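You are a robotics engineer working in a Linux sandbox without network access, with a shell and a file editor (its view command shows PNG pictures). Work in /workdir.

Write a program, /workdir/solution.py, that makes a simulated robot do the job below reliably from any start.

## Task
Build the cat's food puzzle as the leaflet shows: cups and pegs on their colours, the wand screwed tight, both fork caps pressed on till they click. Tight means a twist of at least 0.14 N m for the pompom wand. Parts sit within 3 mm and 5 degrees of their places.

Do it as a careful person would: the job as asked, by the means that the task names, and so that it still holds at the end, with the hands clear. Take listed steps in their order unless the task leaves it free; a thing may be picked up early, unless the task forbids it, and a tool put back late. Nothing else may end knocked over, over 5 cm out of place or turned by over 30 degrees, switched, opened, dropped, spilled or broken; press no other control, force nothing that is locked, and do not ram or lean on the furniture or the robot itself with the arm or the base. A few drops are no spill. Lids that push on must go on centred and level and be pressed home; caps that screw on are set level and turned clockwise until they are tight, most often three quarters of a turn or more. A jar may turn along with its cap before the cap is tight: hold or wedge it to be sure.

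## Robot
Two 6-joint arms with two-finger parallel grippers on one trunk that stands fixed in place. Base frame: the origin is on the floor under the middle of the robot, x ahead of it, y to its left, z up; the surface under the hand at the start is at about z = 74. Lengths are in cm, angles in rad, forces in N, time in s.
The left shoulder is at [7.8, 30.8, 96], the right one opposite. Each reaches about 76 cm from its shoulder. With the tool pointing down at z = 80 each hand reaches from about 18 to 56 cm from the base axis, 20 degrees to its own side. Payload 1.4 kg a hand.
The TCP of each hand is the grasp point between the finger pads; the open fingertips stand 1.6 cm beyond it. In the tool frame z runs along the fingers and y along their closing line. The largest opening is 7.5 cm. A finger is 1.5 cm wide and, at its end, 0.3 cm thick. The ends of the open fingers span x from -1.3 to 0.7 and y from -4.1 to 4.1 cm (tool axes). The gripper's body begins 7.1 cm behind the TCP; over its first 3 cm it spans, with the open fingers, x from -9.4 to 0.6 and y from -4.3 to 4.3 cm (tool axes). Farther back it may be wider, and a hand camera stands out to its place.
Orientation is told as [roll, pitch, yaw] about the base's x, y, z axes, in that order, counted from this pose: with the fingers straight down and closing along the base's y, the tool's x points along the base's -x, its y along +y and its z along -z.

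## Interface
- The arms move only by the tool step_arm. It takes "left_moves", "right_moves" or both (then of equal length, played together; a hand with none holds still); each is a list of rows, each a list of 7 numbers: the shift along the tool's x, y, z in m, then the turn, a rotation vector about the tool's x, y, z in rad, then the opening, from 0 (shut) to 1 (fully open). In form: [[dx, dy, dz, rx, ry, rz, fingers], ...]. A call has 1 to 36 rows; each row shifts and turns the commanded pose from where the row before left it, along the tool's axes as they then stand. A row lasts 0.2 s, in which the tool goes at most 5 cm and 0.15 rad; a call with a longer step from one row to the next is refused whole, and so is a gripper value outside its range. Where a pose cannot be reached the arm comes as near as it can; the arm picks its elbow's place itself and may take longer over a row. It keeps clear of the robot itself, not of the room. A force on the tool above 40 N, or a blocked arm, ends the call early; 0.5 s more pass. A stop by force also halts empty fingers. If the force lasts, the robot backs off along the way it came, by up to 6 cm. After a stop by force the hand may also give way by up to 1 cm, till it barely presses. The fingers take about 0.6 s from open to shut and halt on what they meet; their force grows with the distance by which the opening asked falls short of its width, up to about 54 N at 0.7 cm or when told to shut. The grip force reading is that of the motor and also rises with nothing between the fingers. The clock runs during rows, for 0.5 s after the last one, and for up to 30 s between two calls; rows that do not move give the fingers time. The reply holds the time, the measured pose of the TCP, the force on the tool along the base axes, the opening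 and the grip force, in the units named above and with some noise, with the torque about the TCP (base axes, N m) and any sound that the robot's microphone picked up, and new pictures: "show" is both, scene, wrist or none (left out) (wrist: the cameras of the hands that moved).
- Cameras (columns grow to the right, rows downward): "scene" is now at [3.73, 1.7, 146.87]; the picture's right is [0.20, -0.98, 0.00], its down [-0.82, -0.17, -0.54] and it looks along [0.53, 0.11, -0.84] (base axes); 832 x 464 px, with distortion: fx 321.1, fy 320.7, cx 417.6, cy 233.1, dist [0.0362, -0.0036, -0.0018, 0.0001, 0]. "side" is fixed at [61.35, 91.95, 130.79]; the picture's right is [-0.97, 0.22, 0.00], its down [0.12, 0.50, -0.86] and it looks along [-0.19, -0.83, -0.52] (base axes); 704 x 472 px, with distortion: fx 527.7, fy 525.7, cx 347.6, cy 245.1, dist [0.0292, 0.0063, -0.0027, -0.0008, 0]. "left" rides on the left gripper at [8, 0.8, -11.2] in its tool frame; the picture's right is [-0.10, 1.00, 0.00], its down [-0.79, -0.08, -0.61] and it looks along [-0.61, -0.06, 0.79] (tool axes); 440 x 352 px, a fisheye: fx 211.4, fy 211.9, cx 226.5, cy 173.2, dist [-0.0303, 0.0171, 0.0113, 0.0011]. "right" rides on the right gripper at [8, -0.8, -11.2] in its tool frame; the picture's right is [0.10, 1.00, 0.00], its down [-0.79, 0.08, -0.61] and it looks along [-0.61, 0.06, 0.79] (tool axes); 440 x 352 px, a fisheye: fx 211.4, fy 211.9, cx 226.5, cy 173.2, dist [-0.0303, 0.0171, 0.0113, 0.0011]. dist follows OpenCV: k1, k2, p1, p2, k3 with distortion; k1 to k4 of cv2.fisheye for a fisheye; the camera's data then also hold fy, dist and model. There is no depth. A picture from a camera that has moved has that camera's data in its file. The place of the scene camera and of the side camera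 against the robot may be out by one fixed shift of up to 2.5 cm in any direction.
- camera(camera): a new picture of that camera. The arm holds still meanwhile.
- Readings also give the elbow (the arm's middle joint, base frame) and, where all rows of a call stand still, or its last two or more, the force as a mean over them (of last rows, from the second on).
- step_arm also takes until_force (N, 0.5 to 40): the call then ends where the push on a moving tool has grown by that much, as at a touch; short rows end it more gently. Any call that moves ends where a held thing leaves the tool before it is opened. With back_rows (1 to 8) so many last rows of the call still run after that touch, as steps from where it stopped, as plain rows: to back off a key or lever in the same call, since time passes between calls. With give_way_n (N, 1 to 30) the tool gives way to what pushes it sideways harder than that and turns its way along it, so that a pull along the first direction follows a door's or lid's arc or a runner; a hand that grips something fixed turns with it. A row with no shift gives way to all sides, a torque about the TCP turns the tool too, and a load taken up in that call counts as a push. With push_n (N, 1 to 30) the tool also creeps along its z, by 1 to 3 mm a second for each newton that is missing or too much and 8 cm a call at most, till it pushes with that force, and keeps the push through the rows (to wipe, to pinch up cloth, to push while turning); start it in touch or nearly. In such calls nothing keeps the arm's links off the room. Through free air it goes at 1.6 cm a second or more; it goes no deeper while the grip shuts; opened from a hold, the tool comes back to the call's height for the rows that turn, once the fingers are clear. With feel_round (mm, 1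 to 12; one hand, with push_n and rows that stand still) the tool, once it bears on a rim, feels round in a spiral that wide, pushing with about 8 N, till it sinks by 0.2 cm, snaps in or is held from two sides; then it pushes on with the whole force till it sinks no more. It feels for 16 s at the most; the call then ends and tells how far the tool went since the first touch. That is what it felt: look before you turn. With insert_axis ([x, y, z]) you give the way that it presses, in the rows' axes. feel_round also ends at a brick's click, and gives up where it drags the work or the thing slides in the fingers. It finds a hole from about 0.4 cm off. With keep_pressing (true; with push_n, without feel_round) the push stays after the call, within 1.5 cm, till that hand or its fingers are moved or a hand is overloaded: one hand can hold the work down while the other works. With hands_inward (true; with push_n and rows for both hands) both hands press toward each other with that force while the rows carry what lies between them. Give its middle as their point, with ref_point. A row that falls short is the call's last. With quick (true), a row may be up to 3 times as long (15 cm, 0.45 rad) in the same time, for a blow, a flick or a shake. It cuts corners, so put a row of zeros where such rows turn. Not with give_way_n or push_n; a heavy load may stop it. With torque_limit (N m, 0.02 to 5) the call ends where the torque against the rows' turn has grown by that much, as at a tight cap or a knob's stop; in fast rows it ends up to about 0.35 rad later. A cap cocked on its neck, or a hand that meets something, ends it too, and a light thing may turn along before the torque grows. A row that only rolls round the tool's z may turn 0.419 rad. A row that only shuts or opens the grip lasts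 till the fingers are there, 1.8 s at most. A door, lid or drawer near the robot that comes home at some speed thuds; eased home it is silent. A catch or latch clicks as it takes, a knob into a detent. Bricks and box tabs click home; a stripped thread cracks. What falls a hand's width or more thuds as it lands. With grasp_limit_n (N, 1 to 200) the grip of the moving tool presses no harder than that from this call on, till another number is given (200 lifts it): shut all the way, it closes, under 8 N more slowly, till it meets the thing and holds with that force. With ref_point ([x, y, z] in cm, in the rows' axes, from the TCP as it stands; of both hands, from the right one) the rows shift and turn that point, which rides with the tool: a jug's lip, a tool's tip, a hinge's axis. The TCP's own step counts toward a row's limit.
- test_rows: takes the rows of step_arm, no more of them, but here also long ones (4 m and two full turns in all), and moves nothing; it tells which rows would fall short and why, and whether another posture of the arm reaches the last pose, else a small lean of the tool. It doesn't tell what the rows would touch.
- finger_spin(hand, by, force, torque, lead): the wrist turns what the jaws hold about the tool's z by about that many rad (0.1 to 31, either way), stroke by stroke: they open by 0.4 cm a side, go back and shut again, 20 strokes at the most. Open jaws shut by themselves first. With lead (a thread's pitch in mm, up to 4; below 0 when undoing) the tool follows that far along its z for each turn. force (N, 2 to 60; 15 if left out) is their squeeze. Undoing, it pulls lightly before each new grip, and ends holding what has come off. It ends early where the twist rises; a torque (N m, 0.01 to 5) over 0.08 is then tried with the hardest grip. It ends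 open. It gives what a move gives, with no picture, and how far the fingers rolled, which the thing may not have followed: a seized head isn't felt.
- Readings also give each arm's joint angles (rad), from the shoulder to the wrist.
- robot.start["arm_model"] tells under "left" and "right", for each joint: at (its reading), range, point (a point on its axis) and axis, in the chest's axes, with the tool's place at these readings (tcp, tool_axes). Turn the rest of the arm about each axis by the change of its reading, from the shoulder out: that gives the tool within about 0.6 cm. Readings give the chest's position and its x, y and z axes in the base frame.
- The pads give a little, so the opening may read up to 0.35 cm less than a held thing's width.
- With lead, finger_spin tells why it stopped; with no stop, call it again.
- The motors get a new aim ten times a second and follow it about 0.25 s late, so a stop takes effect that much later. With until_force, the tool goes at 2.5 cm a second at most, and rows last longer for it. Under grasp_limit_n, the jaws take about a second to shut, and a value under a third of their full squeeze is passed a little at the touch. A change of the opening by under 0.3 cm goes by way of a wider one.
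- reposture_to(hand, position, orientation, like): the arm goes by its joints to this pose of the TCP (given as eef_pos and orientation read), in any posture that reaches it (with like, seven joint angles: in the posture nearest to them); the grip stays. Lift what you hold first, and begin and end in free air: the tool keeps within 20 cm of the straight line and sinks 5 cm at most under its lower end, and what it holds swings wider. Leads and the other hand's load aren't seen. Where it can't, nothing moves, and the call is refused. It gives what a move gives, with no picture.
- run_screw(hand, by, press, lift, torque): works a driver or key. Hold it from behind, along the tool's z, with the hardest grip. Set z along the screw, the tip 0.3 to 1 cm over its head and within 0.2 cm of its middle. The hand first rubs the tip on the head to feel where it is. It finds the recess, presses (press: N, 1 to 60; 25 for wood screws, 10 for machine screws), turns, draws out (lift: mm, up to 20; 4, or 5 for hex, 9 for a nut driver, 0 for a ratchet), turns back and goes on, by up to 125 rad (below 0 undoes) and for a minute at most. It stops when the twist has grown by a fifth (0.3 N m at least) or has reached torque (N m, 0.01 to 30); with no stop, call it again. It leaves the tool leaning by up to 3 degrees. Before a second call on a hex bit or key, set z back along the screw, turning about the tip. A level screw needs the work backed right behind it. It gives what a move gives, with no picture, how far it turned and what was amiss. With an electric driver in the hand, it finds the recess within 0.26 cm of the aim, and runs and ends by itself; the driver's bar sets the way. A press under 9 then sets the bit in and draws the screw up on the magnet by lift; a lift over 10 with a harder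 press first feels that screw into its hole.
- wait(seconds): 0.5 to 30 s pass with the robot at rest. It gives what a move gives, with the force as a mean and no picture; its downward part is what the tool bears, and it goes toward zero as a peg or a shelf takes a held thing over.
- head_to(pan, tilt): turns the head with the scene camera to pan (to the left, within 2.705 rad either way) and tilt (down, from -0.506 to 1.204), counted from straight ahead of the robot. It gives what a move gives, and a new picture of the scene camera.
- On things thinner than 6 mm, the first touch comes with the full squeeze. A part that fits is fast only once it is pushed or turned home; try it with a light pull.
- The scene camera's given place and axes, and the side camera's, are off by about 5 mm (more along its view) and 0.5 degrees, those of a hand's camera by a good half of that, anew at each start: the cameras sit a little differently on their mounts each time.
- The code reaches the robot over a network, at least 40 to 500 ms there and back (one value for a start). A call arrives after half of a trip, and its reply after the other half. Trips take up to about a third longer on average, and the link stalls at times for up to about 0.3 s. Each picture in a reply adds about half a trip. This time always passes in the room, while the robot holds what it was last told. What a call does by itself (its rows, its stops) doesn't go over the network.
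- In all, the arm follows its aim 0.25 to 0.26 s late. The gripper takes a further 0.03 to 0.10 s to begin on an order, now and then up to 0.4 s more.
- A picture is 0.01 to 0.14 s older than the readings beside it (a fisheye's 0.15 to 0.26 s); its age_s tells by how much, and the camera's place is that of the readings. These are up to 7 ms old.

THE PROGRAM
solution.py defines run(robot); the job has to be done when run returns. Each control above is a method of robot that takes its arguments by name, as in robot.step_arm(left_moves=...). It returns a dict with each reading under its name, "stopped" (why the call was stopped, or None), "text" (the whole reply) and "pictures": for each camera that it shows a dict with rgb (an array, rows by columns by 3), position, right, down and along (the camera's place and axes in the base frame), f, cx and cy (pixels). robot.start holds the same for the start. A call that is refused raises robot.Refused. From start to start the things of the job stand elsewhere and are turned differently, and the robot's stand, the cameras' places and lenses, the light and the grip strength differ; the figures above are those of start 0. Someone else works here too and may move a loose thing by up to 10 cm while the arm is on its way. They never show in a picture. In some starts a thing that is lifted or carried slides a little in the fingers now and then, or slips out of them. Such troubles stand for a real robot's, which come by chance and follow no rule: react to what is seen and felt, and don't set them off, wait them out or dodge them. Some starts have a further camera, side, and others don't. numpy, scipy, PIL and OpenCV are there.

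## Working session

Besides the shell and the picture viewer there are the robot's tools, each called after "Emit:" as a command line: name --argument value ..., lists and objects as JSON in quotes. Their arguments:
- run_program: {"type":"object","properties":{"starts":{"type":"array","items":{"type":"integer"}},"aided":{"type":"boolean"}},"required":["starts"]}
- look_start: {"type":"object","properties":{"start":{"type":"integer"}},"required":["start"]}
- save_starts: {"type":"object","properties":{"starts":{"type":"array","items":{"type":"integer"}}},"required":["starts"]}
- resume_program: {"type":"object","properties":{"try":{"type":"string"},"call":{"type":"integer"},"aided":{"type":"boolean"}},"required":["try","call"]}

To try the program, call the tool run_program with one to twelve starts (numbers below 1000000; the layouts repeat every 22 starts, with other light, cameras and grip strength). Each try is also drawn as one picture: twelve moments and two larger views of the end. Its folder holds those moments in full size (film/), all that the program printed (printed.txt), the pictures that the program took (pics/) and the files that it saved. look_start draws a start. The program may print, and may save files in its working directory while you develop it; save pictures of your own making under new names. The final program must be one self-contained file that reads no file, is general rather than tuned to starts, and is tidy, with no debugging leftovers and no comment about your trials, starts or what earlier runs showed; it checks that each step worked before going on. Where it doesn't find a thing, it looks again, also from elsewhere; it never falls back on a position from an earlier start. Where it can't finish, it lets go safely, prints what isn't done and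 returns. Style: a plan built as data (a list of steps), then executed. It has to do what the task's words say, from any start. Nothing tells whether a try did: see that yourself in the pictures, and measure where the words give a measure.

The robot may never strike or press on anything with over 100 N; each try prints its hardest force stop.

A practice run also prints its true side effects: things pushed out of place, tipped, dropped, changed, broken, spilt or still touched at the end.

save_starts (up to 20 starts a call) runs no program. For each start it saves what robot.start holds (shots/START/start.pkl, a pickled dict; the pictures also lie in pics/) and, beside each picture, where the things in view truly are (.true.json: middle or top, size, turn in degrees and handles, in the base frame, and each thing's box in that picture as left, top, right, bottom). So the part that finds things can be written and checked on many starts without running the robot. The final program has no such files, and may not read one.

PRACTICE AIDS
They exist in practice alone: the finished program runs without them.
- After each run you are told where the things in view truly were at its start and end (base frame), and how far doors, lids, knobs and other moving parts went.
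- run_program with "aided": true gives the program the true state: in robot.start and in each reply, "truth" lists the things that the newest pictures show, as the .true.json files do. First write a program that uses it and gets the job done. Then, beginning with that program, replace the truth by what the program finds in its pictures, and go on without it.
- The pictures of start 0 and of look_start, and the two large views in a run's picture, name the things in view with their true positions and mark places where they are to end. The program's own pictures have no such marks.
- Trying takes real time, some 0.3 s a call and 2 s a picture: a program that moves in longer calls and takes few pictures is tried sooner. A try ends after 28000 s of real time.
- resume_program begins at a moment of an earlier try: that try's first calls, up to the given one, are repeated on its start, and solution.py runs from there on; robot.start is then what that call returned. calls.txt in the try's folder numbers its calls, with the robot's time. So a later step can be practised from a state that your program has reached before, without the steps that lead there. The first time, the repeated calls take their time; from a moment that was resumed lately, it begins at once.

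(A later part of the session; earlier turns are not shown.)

Emit:
run_program --starts '[45,46,47,48,49,50,51,52,53,54,56,58]'

```text
start 45: the program ran to its end; ended at 1770 s after 688 calls; force stops 0; side effects: none; picture: runs/031_start45/film.png
truly, at the start (base frame, cm): puzzle board middle [55.0, 1.3, 75.6], turned -88.0 degrees; treat cup middle [47.7, 56.0, 75.5], turned -102.0 degrees; cup lid middle [32.6, 8.6, 75.5], turned -160.0 degrees; treat cup middle [53.0, 36.3, 75.5], turned -86.0 degrees; cup lid middle [56.0, 27.9, 75.5], turned -158.0 degrees; treat cup middle [29.1, 22.0, 75.5], turned -94.0 degrees; cup lid middle [36.5, 48.5, 75.5], turned 107.0 degrees; wavy fence middle [52.5, -21.3, 76.6], turned -108.0 degrees; wavy fence middle [51.2, -25.1, 76.6], turned -108.0 degrees; wavy fence middle [50.0, -28.9, 76.6], turned -108.0 degrees; tall peg middle [64.1, -27.5, 77.9], turned -108.0 degrees; tall peg middle [60.5, -23.9, 77.9], turned -108.0 degrees; tall peg middle [57.7, -32.7, 77.9], turned -108.0 degrees; short peg middle [36.4, -31.8, 76.2], turned -116.0 degrees; short peg middle [31.1, -11.6, 76.2], turned 171.0 degrees; drum fork middle [48.5, -33.7, 78.1], turned -108.0 degrees
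truly, at the end (base frame, cm): puzzle board middle [52.9, 2.7, 75.6], turned -84.0 degrees; treat cup middle [47.7, 56.0, 75.5], turned -102.0 degrees; cup lid middle [32.7, 8.5, 75.5], turned -160.0 degrees; treat cup middle [53.0, 36.3, 75.5], turned -86.0 degrees; cup lid middle [56.0, 27.9, 75.5], turned -158.0 degrees; treat cup middle [29.1, 22.0, 75.5], turned -94.0 degrees; cup lid middle [36.5, 48.5, 75.5], turned 107.0 degrees; wavy fence middle [53.2, -22.1, 76.6], turned -105.0 degrees; wavy fence middle [52.2, -26.0, 76.6], turned -105.0 degrees; wavy fence middle [51.2, -29.9, 76.6], turned -104.0 degrees; tall peg middle [65.1, -27.7, 77.9], turned -104.0 degrees; tall peg middle [61.3, -24.3, 77.9], turned -105.0 degrees; tall peg middle [61.4, -1.2, 78.7], turned -65.0 degrees; short peg middle [57.3, -3.9, 77.5], turned -87.0 degrees; short peg middle [57.8, -8.3, 77.5], turned 146.0 degrees; drum fork middle [57.6, 5.9, 78.9], turned -84.0 degrees
ll']>CAP: raise TimeoutError('wall cap')
                                   ^^^^^^^^^^^^^^^^^^^^^^^^^^^^^^
TimeoutError: wall cap

start 46: the program ran to its end; ended at 1869 s after 816 calls; force stops 0; side effects: none; picture: runs/031_start46/film.png
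truly, at the start (base frame, cm): puzzle board middle [54.5, 17.0, 75.6], turned -90.0 degrees; treat cup middle [35.3, 29.7, 75.5], turned -17.0 degrees; cup lid middle [43.1, 56.3, 75.5], turned -51.0 degrees; treat cup middle [52.4, 58.5, 75.5], turned 167.0 degrees; cup lid middle [47.6, 40.1, 75.5], turned 12.0 degrees; treat cup middle [33.5, 41.9, 75.5], turned -27.0 degrees; cup lid middle [73.0, 56.3, 75.5], turned -77.0 degrees; wavy fence middle [35.8, -9.5, 76.6], turned -66.0 degrees; wavy fence middle [37.5, -13.1, 76.6], turned -66.0 degrees; wavy fence middle [39.1, -16.8, 76.6], turned -66.0 degrees; tall peg middle [48.6, -6.2, 77.9], turned -66.0 degrees; tall peg middle [43.6, -6.0, 77.9], turned -66.0 degrees; tall peg middle [47.3, -14.4, 77.9], turned -66.0 degrees; short peg middle [38.4, 15.6, 76.2], turned -54.0 degrees; short peg middle [70.5, 14.2, 76.2], turned 69.0 degrees; drum fork middle [41.2, -21.3, 78.1], turned -66.0 degrees
truly, at the end (base frame, cm): puzzle board middle [53.8, 17.0, 75.6], turned -88.0 degrees; treat cup middle [46.8, 29.0, 76.7], turned -14.0 degrees; cup lid middle [43.1, 56.3, 75.5], turned -51.0 degrees; treat cup middle [52.4, 58.5, 75.5], turned 167.0 degrees; cup lid middle [47.6, 40.1, 75.5], turned 12.0 degrees; treat cup middle [33.5, 41.9, 75.5], turned -27.0 degrees; cup lid middle [73.0, 56.3, 75.5], turned -77.0 degrees; wavy fence middle [49.3, 10.3, 77.4], turned -88.0 degrees; wavy fence middle [49.5, 3.1, 77.4], turned -88.0 degrees; wavy fence middle [49.4, 6.7, 77.4], turned -88.0 degrees; tall peg middle [62.1, 8.1, 78.7], turned -38.0 degrees; tall peg middle [62.0, 12.5, 78.7], turned 12.0 degrees; tall peg middle [62.3, 3.7, 78.7], turned -27.0 degrees; short peg middle [57.6, 10.2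, 77.5], turned -9.0 degrees; short peg middle [57.8, 5.7, 77.5], turned 35.0 degrees; drum fork middle [58.7, 19.8, 78.9], turned -88.0 degrees
ll']>CAP: raise TimeoutError('wall cap')
                                   ^^^^^^^^^^^^^^^^^^^^^^^^^^^^^^
TimeoutError: wall cap

start 47: the program ran to its end; ended at 1766 s after 507 calls; force stops 3, the hardest at 45 N; side effects: none; picture: runs/031_start47/film.png
truly, at the start (base frame, cm): puzzle board middle [54.1, 8.1, 75.6], turned -84.0 degrees; treat cup middle [51.7, 38.9, 75.5], turned -31.0 degrees; cup lid middle [43.9, 29.4, 75.5], turned -16.0 degrees; treat cup middle [73.2, 47.7, 75.5], turned -96.0 degrees; cup lid middle [55.2, 49.1, 75.5], turned 104.0 degrees; treat cup middle [33.5, 20.4, 75.5], turned -108.0 degrees; cup lid middle [43.7, 45.5, 75.5], turned -69.0 degrees; wavy fence middle [38.4, -19.7, 76.6], turned -83.0 degrees; wavy fence middle [38.9, -23.6, 76.6], turned -83.0 degrees; wavy fence middle [39.4, -27.6, 76.6], turned -83.0 degrees; tall peg middle [51.6, -20.4, 77.9], turned -83.0 degrees; tall peg middle [46.9, -18.6, 77.9], turned -83.0 degrees; tall peg middle [48.0, -27.8, 77.9], turned -83.0 degrees; short peg middle [72.4, -21.4, 76.2], turned 25.0 degrees; short peg middle [50.1, -11.8, 74.8], turned -171.0 degrees; drum fork middle [40.0, -32.6, 78.1], turned -83.0 degrees
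truly, at the end (base frame, cm): puzzle board middle [30.1, 4.6, 75.6], turned -97.0 degrees; treat cup middle [51.7, 38.9, 75.5], turned -31.0 degrees; cup lid middle [43.9, 29.4, 75.5], turned -16.0 degrees; treat cup middle [73.2, 47.7, 75.5], turned -96.0 degrees; cup lid middle [55.2, 49.1, 75.5], turned 104.0 degrees; treat cup middle [19.1, 24.0, 75.5], turned -107.0 degrees; cup lid middle [43.7, 45.5, 75.5], turned -69.0 degrees; wavy fence middle [39.0, -20.1, 76.6], turned -85.0 degrees; wavy fence middle [39.4, -24.1, 76.6], turned -85.0 degrees; wavy fence middle [39.7, -28.1, 76.6], turned -85.0 degrees; tall peg middle [52.1, -21.3, 77.9], turned -85.0 degrees; tall peg middle [47.4, -19.4, 77.9], turned -85.0 degrees; tall peg middle [48.2, -28.6, 77.9], turned -85.0 degrees; short peg middle [72.4, -21.4, 76.2], turned 25.0 degrees; short peg middle [50.7, -14.5, 74.8], turned -153.0 degrees; drum fork middle [36.8, 17.4, 78.9], turned 83.0 degrees
ll']>CAP: raise TimeoutError('wall cap')
                                   ^^^^^^^^^^^^^^^^^^^^^^^^^^^^^^
TimeoutError: wall cap

start 48: the program ran to its end; ended at 1766 s after 667 calls; force stops 0; side effects: none; picture: runs/031_start48/film.png
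truly, at the start (base frame, cm): puzzle board middle [44.4, 0.6, 75.6], turned 2.0 degrees; treat cup middle [28.3, 21.4, 75.5], turned -96.0 degrees; cup lid middle [54.9, 19.7, 75.5], turned -29.0 degrees; treat cup middle [23.8, 30.4, 75.5], turned 46.0 degrees; cup lid middle [36.3, 18.7, 75.5], turned 125.0 degrees; treat cup middle [29.6, 38.8, 75.5], turned 50.0 degrees; cup lid middle [53.9, 30.0, 75.5], turned 147.0 degrees; wavy fence middle [38.4, -26.6, 76.6], turned -66.0 degrees; wavy fence middle [40.1, -30.3, 76.6], turned -66.0 degrees; wavy fence middle [41.7, -33.9, 76.6], turned -66.0 degrees; tall peg middle [51.2, -23.4, 77.9], turned -66.0 degrees; tall peg middle [46.2, -23.1, 77.9], turned -66.0 degrees; tall peg middle [49.9, -31.5, 77.9], turned -66.0 degrees; short peg middle [71.1, -42.3, 76.2], turned -42.0 degrees; short peg middle [59.5, -26.5, 74.8], turned -58.0 degrees; drum fork middle [43.7, -38.5, 78.1], turned -66.0 degrees
truly, at the end (base frame, cm): puzzle board middle [40.1, -0.1, 75.6], turned -11.0 degrees; treat cup middle [28.3, 21.4, 75.5], turned -96.0 degrees; cup lid middle [54.9, 19.7, 75.5], turned -29.0 degrees; treat cup middle [23.8, 30.4, 75.5], turned 46.0 degrees; cup lid middle [36.3, 18.7, 75.5], turned 125.0 degrees; treat cup middle [29.6, 38.8, 75.5], turned 50.0 degrees; cup lid middle [53.9, 30.0, 75.5], turned 147.0 degrees; wavy fence middle [38.4, -26.6, 76.6], turned -66.0 degrees; wavy fence middle [40.1, -30.3, 76.6], turned -66.0 degrees; wavy fence middle [41.7, -33.9, 76.6], turned -66.0 degrees; tall peg middle [50.7, 6.0, 78.7], turned -12.0 degrees; tall peg middle [46.3, 6.8, 78.7], turned -51.0 degrees; tall peg middle [55.0, 5.2, 78.7], turned -1.0 degrees; short peg middle [47.6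, 2.1, 77.5], turned 52.0 degrees; short peg middle [52.0, 1.2, 77.5], turned -60.0 degrees; drum fork middle [38.5, 5.2, 78.9], turned -11.0 degrees
ll']>CAP: raise TimeoutError('wall cap')
                                   ^^^^^^^^^^^^^^^^^^^^^^^^^^^^^^
TimeoutError: wall cap

start 49: the program ran to its end; ended at 1599 s after 744 calls; force stops 0; side effects: cb lid1 is still touched; picture: runs/031_start49/film.png
truly, at the start (base frame, cm): puzzle board middle [54.2, 19.3, 75.6], turned -88.0 degrees; treat cup middle [40.7, 41.0, 75.5], turned -61.0 degrees; cup lid middle [67.9, 58.1, 75.5], turned 109.0 degrees; treat cup middle [49.4, 40.5, 75.5], turned 116.0 degrees; cup lid middle [39.4, 64.0, 75.5], turned 149.0 degrees; treat cup middle [34.0, 12.3, 75.5], turned -48.0 degrees; cup lid middle [53.5, 48.9, 75.5], turned -13.0 degrees; wavy fence middle [38.1, -4.8, 76.6], turned -91.0 degrees; wavy fence middle [38.0, -8.8, 76.6], turned -91.0 degrees; wavy fence middle [37.9, -12.7, 76.6], turned -91.0 degrees; tall peg middle [51.0, -7.4, 77.9], turned -91.0 degrees; tall peg middle [46.6, -5.0, 77.9], turned -91.0 degrees; tall peg middle [46.4, -14.2, 77.9], turned -91.0 degrees; short peg middle [57.1, -1.0, 76.2], turned -12.0 degrees; short peg middle [65.7, -1.4, 76.2], turned 82.0 degrees; drum fork middle [37.8, -17.7, 78.1], turned -91.0 degrees
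truly, at the end (base frame, cm): puzzle board middle [53.1, 19.2, 75.6], turned -88.0 degrees; treat cup middle [46.1, 31.1, 76.7], turned -74.0 degrees; cup lid middle [67.9, 58.1, 75.5], turned 109.0 degrees; treat cup middle [46.3, 25.3, 76.7], turned 87.0 degrees; cup lid middle [46.0, 31.8, 82.2], turned 107.0 degrees; treat cup middle [46.5, 19.2, 76.7], turned -133.0 degrees; cup lid middle [53.5, 48.9, 75.5], turned -13.0 degrees; wavy fence middle [48.6, 12.4, 77.4], turned -88.0 degrees; wavy fence middle [48.7, 8.9, 77.4], turned -88.0 degrees; wavy fence middle [48.8, 5.3, 77.4], turned -88.0 degrees; tall peg middle [61.4, 10.3, 78.7], turned -58.0 degrees; tall peg middle [61.3, 14.7, 78.7], turned -47.0 degrees; tall peg middle [61.6, 5.9, 78.7], turned -49.0 degrees; short peg middle [57.0, 12.4, 77.5], turned 43.0 degrees; short peg middle [57.1, 8.0, 77.5], turned 78.0 degrees; drum fork middle [58.0, 22.1, 78.9], turned -88.0 degrees
ll']>CAP: raise TimeoutError('wall cap')
                                   ^^^^^^^^^^^^^^^^^^^^^^^^^^^^^^
TimeoutError: wall cap

start 50: the program ran to its end; ended at 1720 s after 818 calls; force stops 0; side effects: cb fence1 is still touched; picture: runs/031_start50/film.png
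truly, at the start (base frame, cm): puzzle board middle [44.8, 22.8, 75.6], turned 179.0 degrees; treat cup middle [66.1, 35.1, 75.5], turned -172.0 degrees; cup lid middle [69.8, 50.2, 75.5], turned -77.0 degrees; treat cup middle [45.6, 40.5, 75.5], turned -171.0 degrees; cup lid middle [29.1, 43.6, 75.5], turned 78.0 degrees; treat cup middle [38.3, 67.3, 75.5], turned -4.0 degrees; cup lid middle [60.1, 55.0, 75.5], turned 115.0 degrees; wavy fence middle [44.3, -11.2, 76.6], turned -74.0 degrees; wavy fence middle [45.4, -15.0, 76.6], turned -74.0 degrees; wavy fence middle [46.6, -18.8, 76.6], turned -74.0 degrees; tall peg middle [57.4, -9.7, 77.9], turned -74.0 degrees; tall peg middle [52.5, -8.8, 77.9], turned -74.0 degrees; tall peg middle [55.1, -17.6, 77.9], turned -74.0 degrees; short peg middle [45.0, 0.5, 76.2], turned -22.0 degrees; short peg middle [37.7, 9.5, 76.2], turned -90.0 degrees; drum fork middle [48.0, -23.6, 78.1], turned -74.0 degrees
truly, at the end (base frame, cm): puzzle board middle [44.8, 22.8, 75.6], turned 179.0 degrees; treat cup middle [66.1, 35.1, 75.5], turned -172.0 degrees; cup lid middle [69.8, 50.2, 75.5], turned -77.0 degrees; treat cup middle [50.4, 37.6, 75.5], turned -170.0 degrees; cup lid middle [29.1, 43.6, 75.5], turned 78.0 degrees; treat cup middle [38.3, 67.3, 75.5], turned -4.0 degrees; cup lid middle [60.1, 55.0, 75.5], turned 115.0 degrees; wavy fence middle [38.3, 27.7, 77.4], turned 179.0 degrees; wavy fence middle [31.1, 27.7, 81.5], turned -2.0 degrees; wavy fence middle [34.7, 27.8, 77.4], turned -1.0 degrees; tall peg middle [31.0, 15.0, 78.7], turned -42.0 degrees; tall peg middle [35.4, 14.9, 78.7], turned -43.0 degrees; tall peg middle [39.8, 14.9, 78.7], turned -41.0 degrees; short peg middle [33.4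, 19.4, 77.5], turned -4.0 degrees; short peg middle [37.7, 19.3, 77.5], turned -102.0 degrees; drum fork middle [47.3, 17.7, 78.9], turned -1.0 degrees
ll']>CAP: raise TimeoutError('wall cap')
                                   ^^^^^^^^^^^^^^^^^^^^^^^^^^^^^^
TimeoutError: wall cap

start 51: the program ran to its end; ended at 1721 s after 703 calls; force stops 0; side effects: cb hood0 is still touched; picture: runs/031_start51/film.png
truly, at the start (base frame, cm): puzzle board middle [59.7, 1.7, 75.6], turned -94.0 degrees; treat cup middle [57.4, 42.3, 75.5], turned 5.0 degrees; cup lid middle [51.1, 25.9, 75.5], turned -10.0 degrees; treat cup middle [35.3, 39.1, 75.5], turned -13.0 degrees; cup lid middle [45.8, 50.5, 75.5], turned 173.0 degrees; treat cup middle [62.9, 50.0, 75.5], turned 156.0 degrees; cup lid middle [48.9, 42.6, 75.5], turned 63.0 degrees; wavy fence middle [46.1, -24.5, 76.6], turned -83.0 degrees; wavy fence middle [46.5, -28.5, 76.6], turned -83.0 degrees; wavy fence middle [47.0, -32.5, 76.6], turned -83.0 degrees; tall peg middle [59.3, -25.3, 77.9], turned -83.0 degrees; tall peg middle [54.5, -23.5, 77.9], turned -83.0 degrees; tall peg middle [55.6, -32.7, 77.9], turned -83.0 degrees; short peg middle [41.2, -13.4, 76.2], turned 51.0 degrees; short peg middle [74.1, -41.7, 76.2], turned 100.0 degrees; drum fork middle [47.6, -37.4, 78.1], turned -83.0 degrees
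truly, at the end (base frame, cm): puzzle board middle [53.7, -0.4, 75.6], turned -67.0 degrees; treat cup middle [57.4, 42.3, 75.5], turned 5.0 degrees; cup lid middle [51.1, 25.9, 75.5], turned -10.0 degrees; treat cup middle [35.3, 39.1, 75.5], turned -13.0 degrees; cup lid middle [45.8, 50.5, 75.5], turned 173.0 degrees; treat cup middle [62.9, 50.0, 75.5], turned 156.0 degrees; cup lid middle [48.9, 42.6, 75.5], turned 63.0 degrees; wavy fence middle [46.1, -24.5, 76.6], turned -83.0 degrees; wavy fence middle [46.5, -28.5, 76.6], turned -83.0 degrees; wavy fence middle [47.0, -32.5, 76.6], turned -83.0 degrees; tall peg middle [59.3, -25.3, 77.9], turned -83.0 degrees; tall peg middle [54.5, -23.5, 77.9], turned -83.0 degrees; tall peg middle [55.6, -32.7, 77.9], turned -83.0 degrees; short peg middle [41.2, -13.4, 76.2], turned 51.0 degrees; short peg middle [74.1, -41.7, 76.2], turned 100.0 degrees; drum fork middle [53.1, 14.2, 78.9], turned -67.0 degrees
ll']>CAP: raise TimeoutError('wall cap')
                                   ^^^^^^^^^^^^^^^^^^^^^^^^^^^^^^
TimeoutError: wall cap

start 52: the program ran to its end; ended at 1612 s after 709 calls; force stops 0; side effects: cb peg2 is still touched; picture: runs/031_start52/film.png
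truly, at the start (base frame, cm): puzzle board middle [46.9, -5.7, 75.6], turned 179.0 degrees; treat cup middle [59.1, 31.0, 75.5], turned -22.0 degrees; cup lid middle [51.0, 37.6, 75.5], turned -35.0 degrees; treat cup middle [39.1, 15.1, 75.5], turned -161.0 degrees; cup lid middle [27.6, 25.3, 75.5], turned -48.0 degrees; treat cup middle [31.3, 12.7, 75.5], turned -156.0 degrees; cup lid middle [45.3, 47.0, 75.5], turned -167.0 degrees; wavy fence middle [47.9, -25.8, 76.6], turned -88.0 degrees; wavy fence middle [48.0, -29.8, 76.6], turned -88.0 degrees; wavy fence middle [48.2, -33.8, 76.6], turned -88.0 degrees; tall peg middle [60.9, -27.6, 77.9], turned -88.0 degrees; tall peg middle [56.4, -25.5, 77.9], turned -88.0 degrees; tall peg middle [56.7, -34.7, 77.9], turned -88.0 degrees; short peg middle [37.1, -20.1, 76.2], turned 136.0 degrees; short peg middle [67.1, -47.4, 76.2], turned -64.0 degrees; drum fork middle [48.4, -38.8, 78.1], turned -88.0 degrees
truly, at the end (base frame, cm): puzzle board middle [46.9, -5.7, 75.6], turned 179.0 degrees; treat cup middle [59.1, 31.0, 75.5], turned -22.0 degrees; cup lid middle [51.0, 37.6, 75.5], turned -35.0 degrees; treat cup middle [39.1, 15.1, 75.5], turned -161.0 degrees; cup lid middle [27.6, 25.3, 75.5], turned -48.0 degrees; treat cup middle [31.3, 12.7, 75.5], turned -156.0 degrees; cup lid middle [45.3, 47.0, 75.5], turned -167.0 degrees; wavy fence middle [47.9, -25.8, 76.6], turned -88.0 degrees; wavy fence middle [48.0, -29.8, 76.6], turned -88.0 degrees; wavy fence middle [48.2, -33.8, 76.6], turned -88.0 degrees; tall peg middle [60.9, -27.6, 77.9], turned -88.0 degrees; tall peg middle [41.9, -13.6, 78.7], turned -82.0 degrees; tall peg middle [37.4, -13.5, 80.4], turned -51.0 degrees; short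 peg middle [39.8, -9.1, 77.5], turned -134.0 degrees; short peg middle [35.4, -9.0, 77.5], turned -7.0 degrees; drum fork middle [60.4, -11.0, 78.9], turned -1.0 degrees
ll']>CAP: raise TimeoutError('wall cap')
                                   ^^^^^^^^^^^^^^^^^^^^^^^^^^^^^^
TimeoutError: wall cap

start 53: the program ran to its end; ended at 1683 s after 665 calls; force stops 0; side effects: cb fence2 is still touched; picture: runs/031_start53/film.png
truly, at the start (base frame, cm): puzzle board middle [47.0, 5.7, 75.6], turned 170.0 degrees; treat cup middle [21.9, 22.3, 75.5], turned -97.0 degrees; cup lid middle [53.5, 24.8, 75.5], turned 125.0 degrees; treat cup middle [22.2, 36.0, 75.5], turned -3.0 degrees; cup lid middle [51.1, 40.5, 75.5], turned 34.0 degrees; treat cup middle [43.4, 31.3, 75.5], turned 55.0 degrees; cup lid middle [74.1, 36.0, 75.5], turned -109.0 degrees; wavy fence middle [44.0, -12.9, 76.6], turned -99.0 degrees; wavy fence middle [43.3, -16.8, 76.6], turned -99.0 degrees; wavy fence middle [42.7, -20.8, 76.6], turned -99.0 degrees; tall peg middle [56.4, -17.2, 77.9], turned -99.0 degrees; tall peg middle [52.4, -14.2, 77.9], turned -99.0 degrees; tall peg middle [50.9, -23.3, 77.9], turned -99.0 degrees; short peg middle [32.6, -28.3, 74.8], turned -103.0 degrees; short peg middle [59.9, -43.0, 76.2], turned -89.0 degrees; drum fork middle [41.9, -25.7, 78.1], turned -99.0 degrees
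truly, at the end (base frame, cm): puzzle board middle [41.9, 4.0, 75.6], turned 179.0 degrees; treat cup middle [21.9, 22.3, 75.5], turned -97.0 degrees; cup lid middle [53.5, 24.8, 75.5], turned 125.0 degrees; treat cup middle [22.2, 36.0, 75.5], turned -3.0 degrees; cup lid middle [51.1, 40.5, 75.5], turned 34.0 degrees; treat cup middle [43.4, 31.3, 75.5], turned 55.0 degrees; cup lid middle [74.1, 36.0, 75.5], turned -109.0 degrees; wavy fence middle [44.0, -12.9, 76.6], turned -99.0 degrees; wavy fence middle [43.3, -16.8, 76.6], turned -99.0 degrees; wavy fence middle [35.3, 8.3, 81.0], turned -2.0 degrees; tall peg middle [28.2, -3.7, 78.7], turned -51.0 degrees; tall peg middle [32.6, -3.8, 78.7], turned -61.0 degrees; tall peg middle [36.9, -3.9, 78.7], turned -100.0 degrees; short peg middle [30.5, 0.6, 77.5], turned -95.0 degrees; short peg middle [34.9, 0.6, 77.5], turned -24.0 degrees; drum fork middle [44.5, -1.0, 78.9], turned 179.0 degrees
ll']>CAP: raise TimeoutError('wall cap')
                                   ^^^^^^^^^^^^^^^^^^^^^^^^^^^^^^
TimeoutError: wall cap

start 54: the program ran to its end; ended at 1782 s after 757 calls; force stops 2, the hardest at 46 N; side effects: cb fence1 is still touched; picture: runs/031_start54/film.png
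truly, at the start (base frame, cm): puzzle board middle [54.2, 10.9, 75.6], turned -84.0 degrees; treat cup middle [35.1, 23.7, 75.5], turned -86.0 degrees; cup lid middle [26.7, 20.4, 75.5], turned -108.0 degrees; treat cup middle [40.6, 59.7, 75.5], turned -85.0 degrees; cup lid middle [49.4, 60.2, 75.5], turned 51.0 degrees; treat cup middle [37.0, 52.1, 75.5], turned -25.0 degrees; cup lid middle [41.5, 38.5, 75.5], turned -57.0 degrees; wavy fence middle [47.9, -15.4, 76.6], turned -82.0 degrees; wavy fence middle [48.4, -19.4, 76.6], turned -82.0 degrees; wavy fence middle [49.0, -23.4, 76.6], turned -82.0 degrees; tall peg middle [61.1, -15.9, 77.9], turned -82.0 degrees; tall peg middle [56.3, -14.3, 77.9], turned -82.0 degrees; tall peg middle [57.6, -23.4, 77.9], turned -82.0 degrees; short peg middle [36.5, 9.9, 76.2], turned -106.0 degrees; short peg middle [29.5, -4.1, 76.2], turned -162.0 degrees; drum fork middle [49.7, -28.3, 78.1], turned -82.0 degrees
truly, at the end (base frame, cm): puzzle board middle [53.1, 11.2, 75.6], turned -82.0 degrees; treat cup middle [35.1, 23.7, 75.5], turned -86.0 degrees; cup lid middle [26.7, 20.4, 75.5], turned -108.0 degrees; treat cup middle [40.6, 59.7, 75.5], turned -85.0 degrees; cup lid middle [49.4, 60.2, 75.5], turned 51.0 degrees; treat cup middle [37.0, 52.1, 75.5], turned -25.0 degrees; cup lid middle [41.5, 38.5, 75.5], turned -57.0 degrees; wavy fence middle [47.9, -15.4, 76.6], turned -82.0 degrees; wavy fence middle [49.8, 0.4, 78.2], turned -83.0 degrees; wavy fence middle [49.3, 4.0, 77.4], turned -82.0 degrees; tall peg middle [62.9, -1.1, 78.7], turned -73.0 degrees; tall peg middle [62.3, 3.3, 78.7], turned -61.0 degrees; tall peg middle [61.7, 7.6, 78.7], turned -52.0 degrees; short peg middle [57.6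, 4.8, 77.5], turned -110.0 degrees; short peg middle [58.3, 0.5, 77.5], turned 169.0 degrees; drum fork middle [56.1, 25.4, 78.9], turned -81.0 degrees
ll']>CAP: raise TimeoutError('wall cap')
                                   ^^^^^^^^^^^^^^^^^^^^^^^^^^^^^^
TimeoutError: wall cap

start 56: the program ran to its end; ended at 1857 s after 751 calls; force stops 0; side effects: cb fence2 is still touched; picture: runs/031_start56/film.png
truly, at the start (base frame, cm): puzzle board middle [57.2, 11.6, 75.6], turned -95.0 degrees; treat cup middle [36.8, 7.3, 75.5], turned -55.0 degrees; cup lid middle [58.6, 46.1, 75.5], turned -74.0 degrees; treat cup middle [48.9, 49.7, 75.5], turned -133.0 degrees; cup lid middle [38.4, 60.0, 75.5], turned -165.0 degrees; treat cup middle [36.7, 34.6, 75.5], turned -100.0 degrees; cup lid middle [63.0, 33.4, 75.5], turned 158.0 degrees; wavy fence middle [47.5, -10.5, 76.6], turned -90.0 degrees; wavy fence middle [47.5, -14.5, 76.6], turned -90.0 degrees; wavy fence middle [47.5, -18.5, 76.6], turned -90.0 degrees; tall peg middle [60.5, -12.8, 77.9], turned -90.0 degrees; tall peg middle [56.0, -10.5, 77.9], turned -90.0 degrees; tall peg middle [56.0, -19.7, 77.9], turned -90.0 degrees; short peg middle [70.5, -23.8, 76.2], turned -170.0 degrees; short peg middle [36.8, -37.2, 76.2], turned 167.0 degrees; drum fork middle [47.5, -23.5, 78.1], turned -90.0 degrees
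truly, at the end (base frame, cm): puzzle board middle [53.0, 10.5, 75.6], turned -89.0 degrees; treat cup middle [36.8, 7.3, 75.5], turned -55.0 degrees; cup lid middle [58.6, 46.1, 75.5], turned -74.0 degrees; treat cup middle [48.9, 49.7, 75.5], turned -133.0 degrees; cup lid middle [38.4, 60.0, 75.5], turned -165.0 degrees; treat cup middle [36.7, 34.6, 75.5], turned -100.0 degrees; cup lid middle [63.0, 33.4, 75.5], turned 158.0 degrees; wavy fence middle [47.5, -10.6, 76.6], turned -89.0 degrees; wavy fence middle [47.5, -14.6, 76.6], turned -90.0 degrees; wavy fence middle [48.2, 3.3, 81.6], turned -91.0 degrees; tall peg middle [61.2, -2.9, 78.7], turned -79.0 degrees; tall peg middle [61.1, 1.5, 78.7], turned -59.0 degrees; tall peg middle [61.1, 5.9, 78.7], turned -70.0 degrees; short peg middle [56.8, -0.8, 77.5], turned -158.0 degrees; short peg middle [56.7, 3.6, 77.5], turned -177.0 degrees; drum fork middle [58.0, 13.2, 78.9], turned -89.0 degrees
ll']>CAP: raise TimeoutError('wall cap')
                                   ^^^^^^^^^^^^^^^^^^^^^^^^^^^^^^
TimeoutError: wall cap

start 58: the program ran to its end; ended at 1551 s after 591 calls; force stops 0; side effects: cb hood1 is still touched; picture: runs/031_start58/film.png
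truly, at the start (base frame, cm): puzzle board middle [42.2, 12.7, 75.6], turned 9.0 degrees; treat cup middle [57.7, 57.9, 75.5], turned 167.0 degrees; cup lid middle [39.8, 35.6, 75.5], turned -92.0 degrees; treat cup middle [30.8, 31.8, 75.5], turned -95.0 degrees; cup lid middle [48.1, 37.6, 75.5], turned -138.0 degrees; treat cup middle [23.8, 30.8, 75.5], turned -113.0 degrees; cup lid middle [67.5, 56.6, 75.5], turned -180.0 degrees; wavy fence middle [47.2, -8.3, 76.6], turned -86.0 degrees; wavy fence middle [47.5, -12.3, 76.6], turned -86.0 degrees; wavy fence middle [47.8, -16.3, 76.6], turned -86.0 degrees; tall peg middle [60.4, -9.7, 77.9], turned -86.0 degrees; tall peg middle [55.7, -7.7, 77.9], turned -86.0 degrees; tall peg middle [56.3, -16.9, 77.9], turned -86.0 degrees; short peg middle [38.7, -31.9, 76.2], turned 112.0 degrees; short peg middle [64.0, 10.6, 76.2], turned 85.0 degrees; drum fork middle [48.1, -21.3, 78.1], turned -86.0 degrees
truly, at the end (base frame, cm): puzzle board middle [42.2, 12.7, 75.6], turned 9.0 degrees; treat cup middle [57.7, 57.9, 75.5], turned 167.0 degrees; cup lid middle [39.8, 35.6, 75.5], turned -92.0 degrees; treat cup middle [30.8, 31.8, 75.5], turned -95.0 degrees; cup lid middle [48.1, 37.6, 75.5], turned -138.0 degrees; treat cup middle [23.8, 30.8, 75.5], turned -113.0 degrees; cup lid middle [67.5, 56.6, 75.5], turned -180.0 degrees; wavy fence middle [48.1, -8.6, 76.6], turned -87.0 degrees; wavy fence middle [48.3, -12.6, 76.6], turned -87.0 degrees; wavy fence middle [48.5, -16.5, 76.6], turned -87.0 degrees; tall peg middle [62.0, -9.3, 78.1], turned -72.0 degrees; tall peg middle [56.6, -8.1, 77.9], turned -87.0 degrees; tall peg middle [61.3, -17.9, 76.6], turned 125.0 degrees; short peg middle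 [56.8, -12.6, 76.7], turned 138.0 degrees; short peg middle [63.5, 6.3, 74.8], turned 172.0 degrees; drum fork middle [58.0, -9.3, 82.5], turned 164.0 degrees
ll']>CAP: raise TimeoutError('wall cap')
                                   ^^^^^^^^^^^^^^^^^^^^^^^^^^^^^^
TimeoutError: wall cap
```

```bash
cd /workdir; tail -n 3 /tmp/fa /tmp/fb | cut -c1-300; cat > sk <<'EOF'
#!/bin/sh
# sk dir [from to]: skeleton log
W=400 /workdir/lf $1 ${2:-0} ${3:-99999} | grep -E 'next_carry|!!!!|###|REFUSED|END|= examine|hand_over|shed|= drag_board|= best_drag|Error|print|inspect|~' | grep -v 'print trouble' | sed -E 's/= next_carry [a-z]+ //; s/ at \([^)]* (l[0-9]+)\)/ \1/; s/ l0//g; s/ y0//; s/recover !!!! //; s/ -> (board|table|holder)\(([-0-9.]+ [-0-9.]+)[^)]*\)/>\1 \2/; s/ (l|r)(eft|ight) g/ \1 g/' | cut -c1-${W:-110} | tr '\n' ';'; echo
EOF
for s in 45 46 48 49; do echo "== $s"; ./sk 031_start$s; done; grep -h END runs/031_*/say.txt | tr '\n' ' '
```

```text
==> /tmp/fa <==
the puzzle is built
4 truly off: []

==> /tmp/fb <==
TimeoutError: too many troubles

13 truly off: [('fork', '(34.3 -6.6 76.9 y84 l90)'), ('fence', '(45.2 -8.7 76.7 y82 l90)'), ('tall peg', '(65.0 -2.4 74.8 y-5 l90)'), ('cup', '(45.7 24.7 74.0 y5 l0)'), ('cup', '(26.1 40.9 74.0 y-9 l0)'), ('cup', '(28.6 23.7 74.0 y3 l0)'), ('lid', '(38.8 25.4 74.0 y-0 l0)'), ('lid', '(39.1 33.9 74.0
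== 45
 18 = best_drag left [0.0 0.0 6.0]d [-52.8 48.3 0.0]mm; 41 = drag_board miss [0.0 0.0 -3.7]d [42.7 -38.5 0.0]mm; 41 = best_drag left [0.0 0.0 3.8]d [-35.9 31.9 0.0]mm; 63 = drag_board miss [0.0 0.0 -2.2]d [28.8 -27.5 0.0]mm; 63 = best_drag left [0.0 0.0 3.4]d [-36.6 31.5 0.0]mm; 84 = drag_board miss [0.0 0.0 -2.8]d [33.5 -29.6 0.0]mm; 84 wand r g4 t37 w2.7>board 1.6 0.2 ; 160 ~ step_arm stopped in row 19 (right hand): the torque grew by the amount asked; the commanded pose is now; 174 ~ step_arm stopped in row 4 (right hand): the torque grew by the amount asked; the commanded pose is now ; 183 fork r g13 t0 w3.6>table 27.0 0.0 ; 198 fork l g19 t50 w3.6>board -2.6 5.0 ; 228 fork r g10 t60 w1.0>board -13.6 5.0 ; 241 Trouble: the fork can't be brought over its place; 314 Trouble: the fork does not go into its place; 393 Trouble: the fork does not go into its place; 400 Changed: the fork slid in the fingers; 400 shed ; 409 = examine 0.49 (25.2 -3.4 75.8 y157 l90); 412 = examine 0.30 (52.2 37.0 76.6 y47 l96); 421 = examine 0.64 (25.1 -3.5 75.8 y157 l90); 421 fork l90 r g45 t120 w1.0 HANDED>board -13.6 5.0 ; 430 hand_over right; 445 Trouble: the other hand did not get hold of the fork; 445 shed ; 454 = examine 0.48 (24.7 -3.3 75.8 y145 l90); 458 = examine 0.35 (26.2 67.6 75.9 y-92 l90); 461 = examine 0.22 (48.4 34.8 76.1 y-159 l90); 470 = examine 0.63 (24.6 -3.2 75.8 y145 l90); 470 fork l90 r g41 t90 w1.0 HANDED>board -13.6 5.0 ; 476 hand_over right; 476 Trouble: the fork can't be handed over; 476 shed ; 483 = examine 0.53 (25.6 -1.9 75.8 y145 l90); 483 fork l90 l g10 t60 w1.0>board -13.6 5.0 ; 511 drum l g23 t33 w4.5>board -8.1 5.0 ; 541 cap l g8 t50 w4.2>board -2.6 5.0 ; 568 ~ step_arm heard: snap; 572 cap l g7 t44 w4.2>board -13.6 5.0 ; 593 ~ step_arm heard: snap; 597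 short peg r g5 t30 w1.6>board 7.0 3.6 ; 630 short peg r g5 t30 w1.6>board 11.4 3.6 ; 662 tall peg r g7 t44 w1.6>board 4.8 8.0 ; 687 tall peg r g7 t44 w1.6>board 9.2 8.0 ; 688 END cpu 370 wall 3004;
== 46
 17 = best_drag left [0.0 0.0 4.3]d [-25.6 7.3 0.0]mm; 39 = drag_board miss [0.0 0.0 -2.4]d [20.4 -5.6 0.0]mm; 39 = best_drag stay; 39 wand r g8 t60 w2.7>board 1.6 0.2 ; 98 ~ step_arm stopped in row 3 (right hand): the torque grew by the amount asked; the commanded pose is now t; 110 ~ step_arm stopped in row 3 (right hand): the torque grew by the amount asked; the commanded pose is now ; 122 ~ step_arm stopped in row 3 (right hand): the torque grew by the amount asked; the commanded pose is now ; 140 ~ step_arm stopped in row 3 (right hand): the torque grew by the amount asked; the commanded pose is now ; 211 ~ step_arm stopped in row 3 (right hand): the torque grew by the amount asked; the commanded pose is now ; 236 ~ step_arm stopped in row 4 (right hand): the torque grew by the amount asked; the commanded pose is now ; 298 fork r g13 t0 w3.6>table 27.0 0.0 ; 318 fork l g5 t30 w1.0>board -13.6 5.0 ; 411 Trouble: the fork does not go into its place; 448 = next_carry none; 448 Trouble: no way to get at a part for the forks; 449 fork l g20 t55 w3.6>board -2.6 5.0 ; 507 drum l g3 t30 w4.9>board -8.1 5.0 ; 508 Changed: the drum lies a little otherwise; 508 drum l g10 t30 w4.9>board -8.1 5.0 ; 541 = next_carry none; 541 Trouble: no way to get at a part for the caps; 544 = next_carry none; 544 Trouble: no way to get at a part for the caps; 545 short peg l g6 t37 w1.6>board 7.0 3.6 ; 575 short peg l g13 t54 w1.6>board 11.4 3.6 ; 603 tall peg l g8 t50 w1.6>board 4.8 8.0 ; 631 tall peg l g7 t44 w1.6>board 9.2 8.0 ; 660 tall peg l g7 t44 w1.6>board 13.6 8.0 ; 689 fence r g7 t44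 w0.6>board 6.6 -4.8 ; 716 fence r g6 t37 w0.6>board 10.2 -4.8 ; 744 fence r g5 t30 w0.6>board 13.8 -4.8 ; 792 cup l g2 t0 w4.1>board -12.2 -6.6 ; 816 cup l g5 t30 w4.1>board -6.2 -6.6 ; 816 END cpu 276 wall 3000;
== 48
 22 = examine 0.61 (59.4 -27.2 74.8 y117 l89); 22 = best_drag right [0.0 0.0 -16.1]d [-49.8 -19.8 0.0]mm; 45 = drag_board miss [0.0 0.0 3.3]d [5.7 14.9 0.0]mm; 45 = best_drag stay; 45 wand r g2 t20 w2.7>board 1.6 0.2 ; 109 ~ step_arm stopped in row 28 (right hand): the torque grew by the amount asked; the commanded pose is now; 121 ~ step_arm stopped in row 3 (right hand): the torque grew by the amount asked; the commanded pose is now ; 133 ~ step_arm stopped in row 3 (right hand): the torque grew by the amount asked; the commanded pose is now ; 145 ~ step_arm stopped in row 30 (right hand): the torque grew by the amount asked; the commanded pose is now; 172 ~ step_arm stopped in row 31 (right hand): the torque grew by the amount asked; the commanded pose is now; 177 fork r g3 t10 w1.0>board -2.6 5.0 ; 235 fork r g14 t10 w3.6>board -13.6 5.0 ; 316 ~ step_arm right hand out of reach approached as far as the arm can: row 1 (row 1: the arm would meet the; 317 drum l g31 t41 w4.5>board -8.1 5.0 ; 318 ~ test_rows right hand would fall short: row 1 2 3 (row 1: the arm would meet the other arm; short by 2.0; 319 ~ test_rows right hand would fall short: row 1 2 3 4 5 (row 1: the arm would meet the other arm; short by; 320 ~ test_rows right hand would fall short: row 1 2 3 4 5 6 (row 1: the arm would meet the other arm; short ; 321 ~ test_rows right hand would fall short: row 1 2 3 4 5 6 (row 1: the arm would meet the other arm; short ; 356 cap l g4 t20 w4.2>board -13.6 5.0 ; 377 ~ step_arm heard: snap; 381 cap l g15 t20 w1.6>table 48.0 48.0 ; 400 cap l g5 t30 w4.2>board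 -2.6 5.0 ; 420 ~ step_arm heard: snap; 425 short peg r g8 t50 w1.6>board 7.0 3.6 ; 537 short peg l89 r g31 t135 w1.6 HANDED>board 11.4 3.6 ; 543 hand_over right; 581 tall peg r g5 t30 w1.6>board 4.8 8.0 ; 611 tall peg r g6 t37 w1.6>board 9.2 8.0 ; 639 tall peg r g7 t44 w1.6>board 13.6 8.0 ; 664 fence r g7 t44 w0.6>board 6.6 -4.8 ; 667 END cpu 323 wall 3001;
== 49
 18 = best_drag left [0.0 0.0 -0.3]d [-50.0 -0.5 0.0]mm; 38 = drag_board miss [0.0 0.0 0.2]d [47.4 0.3 0.0]mm; 38 = best_drag left [0.0 0.0 -0.3]d [-50.0 -0.5 0.0]mm; 60 = drag_board miss [0.0 0.0 0.2]d [47.5 0.4 0.0]mm; 60 = best_drag left [0.0 0.0 -0.3]d [-50.0 -0.5 0.0]mm; 82 = drag_board miss [0.0 0.0 0.1]d [45.5 0.1 0.0]mm; 82 wand l g7 t55 w2.7>board 1.6 0.2 ; 117 ~ step_arm stopped in row 3 (left hand): the torque grew by the amount asked; the commanded pose is now t; 163 ~ step_arm stopped in row 3 (left hand): the torque grew by the amount asked; the commanded pose is now t; 179 ~ step_arm stopped in row 8 (left hand): the torque grew by the amount asked; the commanded pose is now t; 189 fork l g18 t44 w3.6>board -2.6 5.0 ; 221 fork l g10 t60 w1.0>board -13.6 5.0 ; 252 drum l g10 t30 w4.9>board -8.1 5.0 ; 284 cap l g0 t30 w4.2>board -2.6 5.0 ; 312 ~ step_arm heard: snap; 316 = next_carry none; 316 Trouble: no way to get at a part for the caps; 319 = next_carry none; 319 Trouble: no way to get at a part for the caps; 320 short peg l g6 t37 w1.6>board 7.0 3.6 ; 348 short peg r g8 t50 w1.6>board 11.4 3.6 ; 374 tall peg l g5 t30 w1.6>board 4.8 8.0 ; 403 tall peg l g6 t37 w1.6>board 9.2 8.0 ; 432 tall peg l g7 t44 w1.6>board 13.6 8.0 ; 462 fence l g7 t44 w0.6>board 6.6 -4.8 ; 488 fence l g4 t20 w0.6>board 10.2 -4.8 ; 535 fence l g5 t30 w0.6>board 13.8 -4.8 ; 620 cup l g2 t0 w4.1>board -12.2 -6.6 ; 671 cup l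 g2 t0 w4.1>board -6.2 -6.6 ; 701 cup l g2 t0 w4.1>board -0.2 -6.6 ; 732 lid l g3 t10 w1.4>board -12.2 -6.6 ; 744 END cpu 290 wall 3001;
 688 1770s  END cpu 370 wall 3004  816 1869s  END cpu 276 wall 3000  507 1766s  END cpu 356 wall 3001  667 1766s  END cpu 323 wall 3001  744 1598s  END cpu 290 wall 3001  818 1719s  END cpu 292 wall 3005  703 1721s  END cpu 315 wall 3001  709 1612s  END cpu 319 wall 3001  665 1683s  END cpu 320 wall 3002  757 1782s  END cpu 289 wall 3002  751 1856s  END cpu 306 wall 3004  591 1551s  END cpu 419 wall 3025 
```

```bash
cd /workdir && sed -i "s/| grep -v 'print trouble' |/| grep -Ev 'print trouble|torque grew|heard: snap|test_rows' |/" sk; for s in 47 50 51 52 53 54 56 58; do echo "== $s"; W=90 ./sk 031_start$s | sed -E 's/>board [-0-9. ]+;/;/g; s/ w[0-9.]+//g; s/\[0.0 0.0 /[/g; s/ 0.0\]mm/]/g; s/Trouble: //g'; done
```

```text
== 47
 45 = examine 0.00 None; 48 = examine 0.21 (48.5 37.1 74.0 y-3); 51 = best_drag left [19.9]d [-25.8 -27.3]; 68 = drag_board miss [-5.2]d [1.8 0.1]; 68 = best_drag stay; 68 wand r g4 t37; 179 ~ step_arm stopped in row 14 (right hand): the held thing left the tool; the commande; 179 the wand slipped out of the fingers; 183 = examine 0.00 None; 185 = examine 0.76 (51.7 3.7 76.4 y-179); 185 wand l g3 t30; 205 ~ step_arm stopped in row 4 (left hand): the force on the tool passed its limit at 40; 205 the arm was stopped on its way; 211 Changed: the wand slid in the fingers; 216 the wand can't be brought over its place; 219 the wand can't be brought over its place; 222 the wand can't be brought over its place; 222 shed ; 231 = examine 0.17 (25.2 7.8 76.1 y3 l67); 233 = examine 0.18 (34.8 17.6 74.0 y3); 238 = examine 0.00 None; 241 = examine 0.24 (27.7 -2.3 84.6 y23 l144); 248 = examine 0.17 (18.2 13.3 77.7 y44 l89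); 252 = examine 0.18 (15.8 -2.2 78.4 y94 l93); 258 = examine 0.10 (27.7 42.9 74.2 y-4 l7); 264 = examine 0.22 (26.1 19.3 77.7 y-156 l102); 270 = examine 0.65 (18.6 24.0 77.4 y6 l167); 270 = next_carry none; 270 no way to get at a part for the wand; 276 = examine 0.17 (32.0 7.3 74.4 l19); 278 = examine 0.18 (34.8 17.7 74.0 y14); 281 ~ step_arm stopped in row 28 (right hand): the force on the tool passed its limit at ; 281 = next_carry none; 281 no way to get at a part for the wand; 286 = examine 0.11 (33.0 19.5 79.1 y-2 l97); 288 = examine 0.13 (34.6 6.6 74.0 y-4); 291 ~ step_arm stopped in row 29 (right hand): the force on the tool passed its limit at ; 291 fork r g14 t10; 326 fork r g16 t30; 358 drum l g12 t48; 432 ~ step_arm the left tool went since the first touch: [0.03 -0.01 -0.06]; 440 cap l g2 t0; 472 ~ step_arm left hand out of reach approached as far as the arm can: row 3 (row 3: the; 473 cap l g3 t10; 491 the cap can't be brought over its place; 507 END cpu 356 wall 3001;
== 50
 18 = best_drag stay; 18 wand r g7 t55; 168 fork r g8 t50; 202 fork r g3 t10>holder 3.5 -5.0 ; 226 fork l g20 t55; 276 drum l g2 t15; 304 cap l g6 t37; 370 cap l g4 t20; 401 short peg l g2 t0; 446 ~ step_arm the left tool went since the first touch: [-0.07 0.14 -1.23] stopped in ro; 451 short peg l g4 t20; 472 tall peg r g5 t30; 501 tall peg r g5 t30; 535 tall peg r g5 t30; 565 fence l g0 t30; 628 fence r g18 t44; 740 the fence does not go into its place; 771 = examine 0.68 (50.4 37.7 77.0 y175 l180); 771 fence r g19 t50; 806 fence r g18 t44; 818 END cpu 292 wall 3005;
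== 51
 17 = best_drag left [31.0]d [-57.9 -2.5]; 53 = drag_board miss [-4.7]d [-2.7 -17.1]; 53 = best_drag stay; 53 wand r g4 t37; 146 fork r g8 t50; 192 fork r g13 t0>table 30.0 -9.0 ; 210 fork l g18 t44; 241 drum l g13 t55>table 27.0 -9.0 ; 250 ~ step_arm stopped in row 7 (left hand): the held thing left the tool; the commanded ; 250 the arm was stopped on its way; 252 the drum slipped out of the fingers; 256 = examine 0.54 (78.0 33.0 76.1 y-3); 256 drum l g13 t55>table 27.0 -9.0 ; 273 drum l g2 t15; 282 ~ step_arm stopped in row 2 (left hand): the held thing left the tool; the commanded ; 282 the arm was stopped on its way; 285 the drum slipped out of the fingers; 291 = examine 0.27 (29.8 -4.1 76.6 y95 l8); 300 = examine 0.49 (26.6 0.6 76.1 y-85); 308 = examine 0.67 (34.2 -21.6 76.1 y30); 308 drum r g1 t0; 366 cap l g7 t44; 401 cap l g19 t50>table 27.0 -9.0 ; 413 ~ step_arm heard: thud; 414 ~ step_arm stopped in row 1 (left hand): the held thing left the tool; the commanded ; 414 the cap slipped out of the fingers; 422 = examine 0.88 (25.8 -5.2 74.8 y27 l90); 422 cap l90 r g15 t90 HANDED; 429 hand_over right; 547 the cap does not click on; 560 cap l g4 t20; 654 the cap does not click on; 668 cap l g5 t30; 703 END cpu 315 wall 3001;
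== 52
 18 = best_drag stay; 18 wand r g3 t30; 149 fork r g14 t10; 182 fork r g17 t37; 211 drum l g23 t33; 243 cap r g6 t37; 269 cap l g6 t37>table 27.0 -21.0 ; 287 cap r g4 t20; 323 short peg r g2 t0; 417 ~ step_arm the right tool went since the first touch: [0.01 0.02 0.0]; 491 short peg r g2 t0; 602 short peg r g2 t0; 626 short peg r g7 t44; 662 tall peg r g4 t20; 699 tall peg r g4 t20; 709 END cpu 319 wall 3001;
== 53
 22 = examine 0.61 (33.2 -29.8 74.8 y85 l90); 22 = best_drag left [9.5]d [-61.8 -22.1]; 45 = drag_board miss [-0.2]d [10.1 6.2]; 45 = best_drag stay; 45 wand r g2 t20; 164 fork r g14 t10; 195 fork r g16 t30; 229 drum l g3 t30; 272 cap l g7 t44; 384 the cap does not click on; 399 cap l g8 t50; 429 cap l g4 t20; 461 short peg r g6 t37; 491 short peg l90 r g24 t90 HANDED; 501 hand_over right; 537 tall peg r g3 t10; 567 tall peg r g4 t20; 596 tall peg r g4 t20; 630 fence r g3 t10; 665 END cpu 320 wall 3002;
== 54
 17 = best_drag left [3.6]d [-26.9 6.4]; 40 = drag_board miss [-2.0]d [21.0 -6.7]; 40 = best_drag left [1.9]d [-22.5 18.6]; 61 = drag_board miss [-1.5]d [18.4 -16.1]; 61 = best_drag stay; 61 wand r g6 t50; 165 fork r g13 t0>table 27.0 6.0 ; 182 fork l g11 t30; 260 fork r g13 t0>table 27.0 6.0 ; 275 fork l g4 t20; 297 the fork can't be brought over its place; 306 the fork can't be brought over its place; 315 the fork can't be brought over its place; 325 ~ step_arm stopped in row 1 (left hand): the force on the tool passed its limit at 46; 325 the hand with the fork was stopped; 333 ~ step_arm stopped in row 1 (left hand): the force on the tool passed its limit at 42; 333 the hand with the fork was stopped; 334 shed ; 344 = examine 0.61 (34.4 1.8 75.8 y46 l90); 344 fork l90 r g38 t75 HANDED; 354 hand_over right; 408 drum l g31 t41; 409 Changed: the drum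 lies a little otherwise; 409 = next_carry none; 409 no way to get at a part for the drum; 411 = next_carry none; 411 no way to get at a part for the drum; 412 short peg r g7 t44; 442 short peg r g6 t37; 476 tall peg r g8 t50; 506 tall peg r g8 t50; 533 tall peg r g7 t44; 566 fence r g7 t44; 673 fence r g4 t20; 757 END cpu 289 wall 3002;
== 56
 17 = best_drag left [11.9]d [-31.2 -4.6]; 39 = drag_board miss [-2.7]d [7.0 -3.2]; 39 = best_drag left [-0.6]d [-29.9 -0.9]; 60 = drag_board miss [-0.1]d [24.1 0.6]; 60 = best_drag left [-0.5]d [-30.0 -0.8]; 83 = drag_board miss [0.0]d [22.7 0.4]; 83 wand r g6 t50; 213 fork l g21 t60; 253 fork r g13 t0>table 27.0 0.0 ; 271 fork l g4 t20; 342 drum l g1 t0; 376 cap l g1 t15; 380 the cap is not where it was; 386 = examine 0.60 (32.3 16.2 74.3 y-19 l9); 386 cap l9 l g5 t30; 456 the cap can't be brought over its place; 469 cap l g0 t30; 497 cap l g9 t55; 502 Changed: the cap lies a little otherwise; 502 cap l g22 t44>table 27.0 18.0 ; 503 Changed: the cap lies a little otherwise; 503 = next_carry none; 503 no way to get at a part for the caps; 505 = next_carry none; 505 no way to get at a part for the caps; 506 short peg r g7 t44; 538 short peg r g8 t50; 604 ~ step_arm the right tool went since the first touch: [-0.55 -0.36 0.11]; 614 the short peg can't be brought over its place; 638 tall peg r g8 t50; 669 tall peg r g8 t50; 698 tall peg r g7 t44; 726 fence r g7 t44; 751 END cpu 306 wall 3004;
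== 58
 20 = best_drag stay; 20 wand r g4 t37; 149 fork r g18 t44; 187 fork r g4 t20; 277 the board is not where it was; 282 Changed: the fork slid in the fingers; 309 fork r g5 t30; 378 drum l g3 t30; 406 cap l g3 t10; 435 cap l g19 t50>table 57.0 45.0 ; 451 cap l g5 t30; 475 ~ step_arm left hand out of reach approached as far as the arm can: row 1 (row 1: the; 476 short peg l g7 t44; 478 ~ step_arm heard: pop; 481 ~ step_arm stopped in row 7 (left hand): the force on the tool changed by as much as ; 482 the fingers met something on their way; 485 short peg l g6 t37; 486 the short peg is not where it was; 495 = examine 0.73 (63.4 7.2 74.7 y-179 l88); 495 short peg l g14 t57; 509 the fingers did not shut on the short peg; 516 = examine 0.75 (37.3 -32.3 74.0 y1); 516 short peg l g15 t60; 520 Changed: the short peg lies a little otherwise; 520 short peg r g4 t20>holder -4.9 3.5 ; 571 short peg l g12 t50; 576 ~ step_arm stopped in row 3 (left hand): the force on the tool changed by as much as ; 577 the fingers met something on their way; 581 short peg l g13 t54; 585 ~ step_arm stopped in row 6 (left hand): the force on the tool changed by as much as ; 586 the fingers met something on their way; 590 short peg l g19 t50; 591 END cpu 419 wall 3025;
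```

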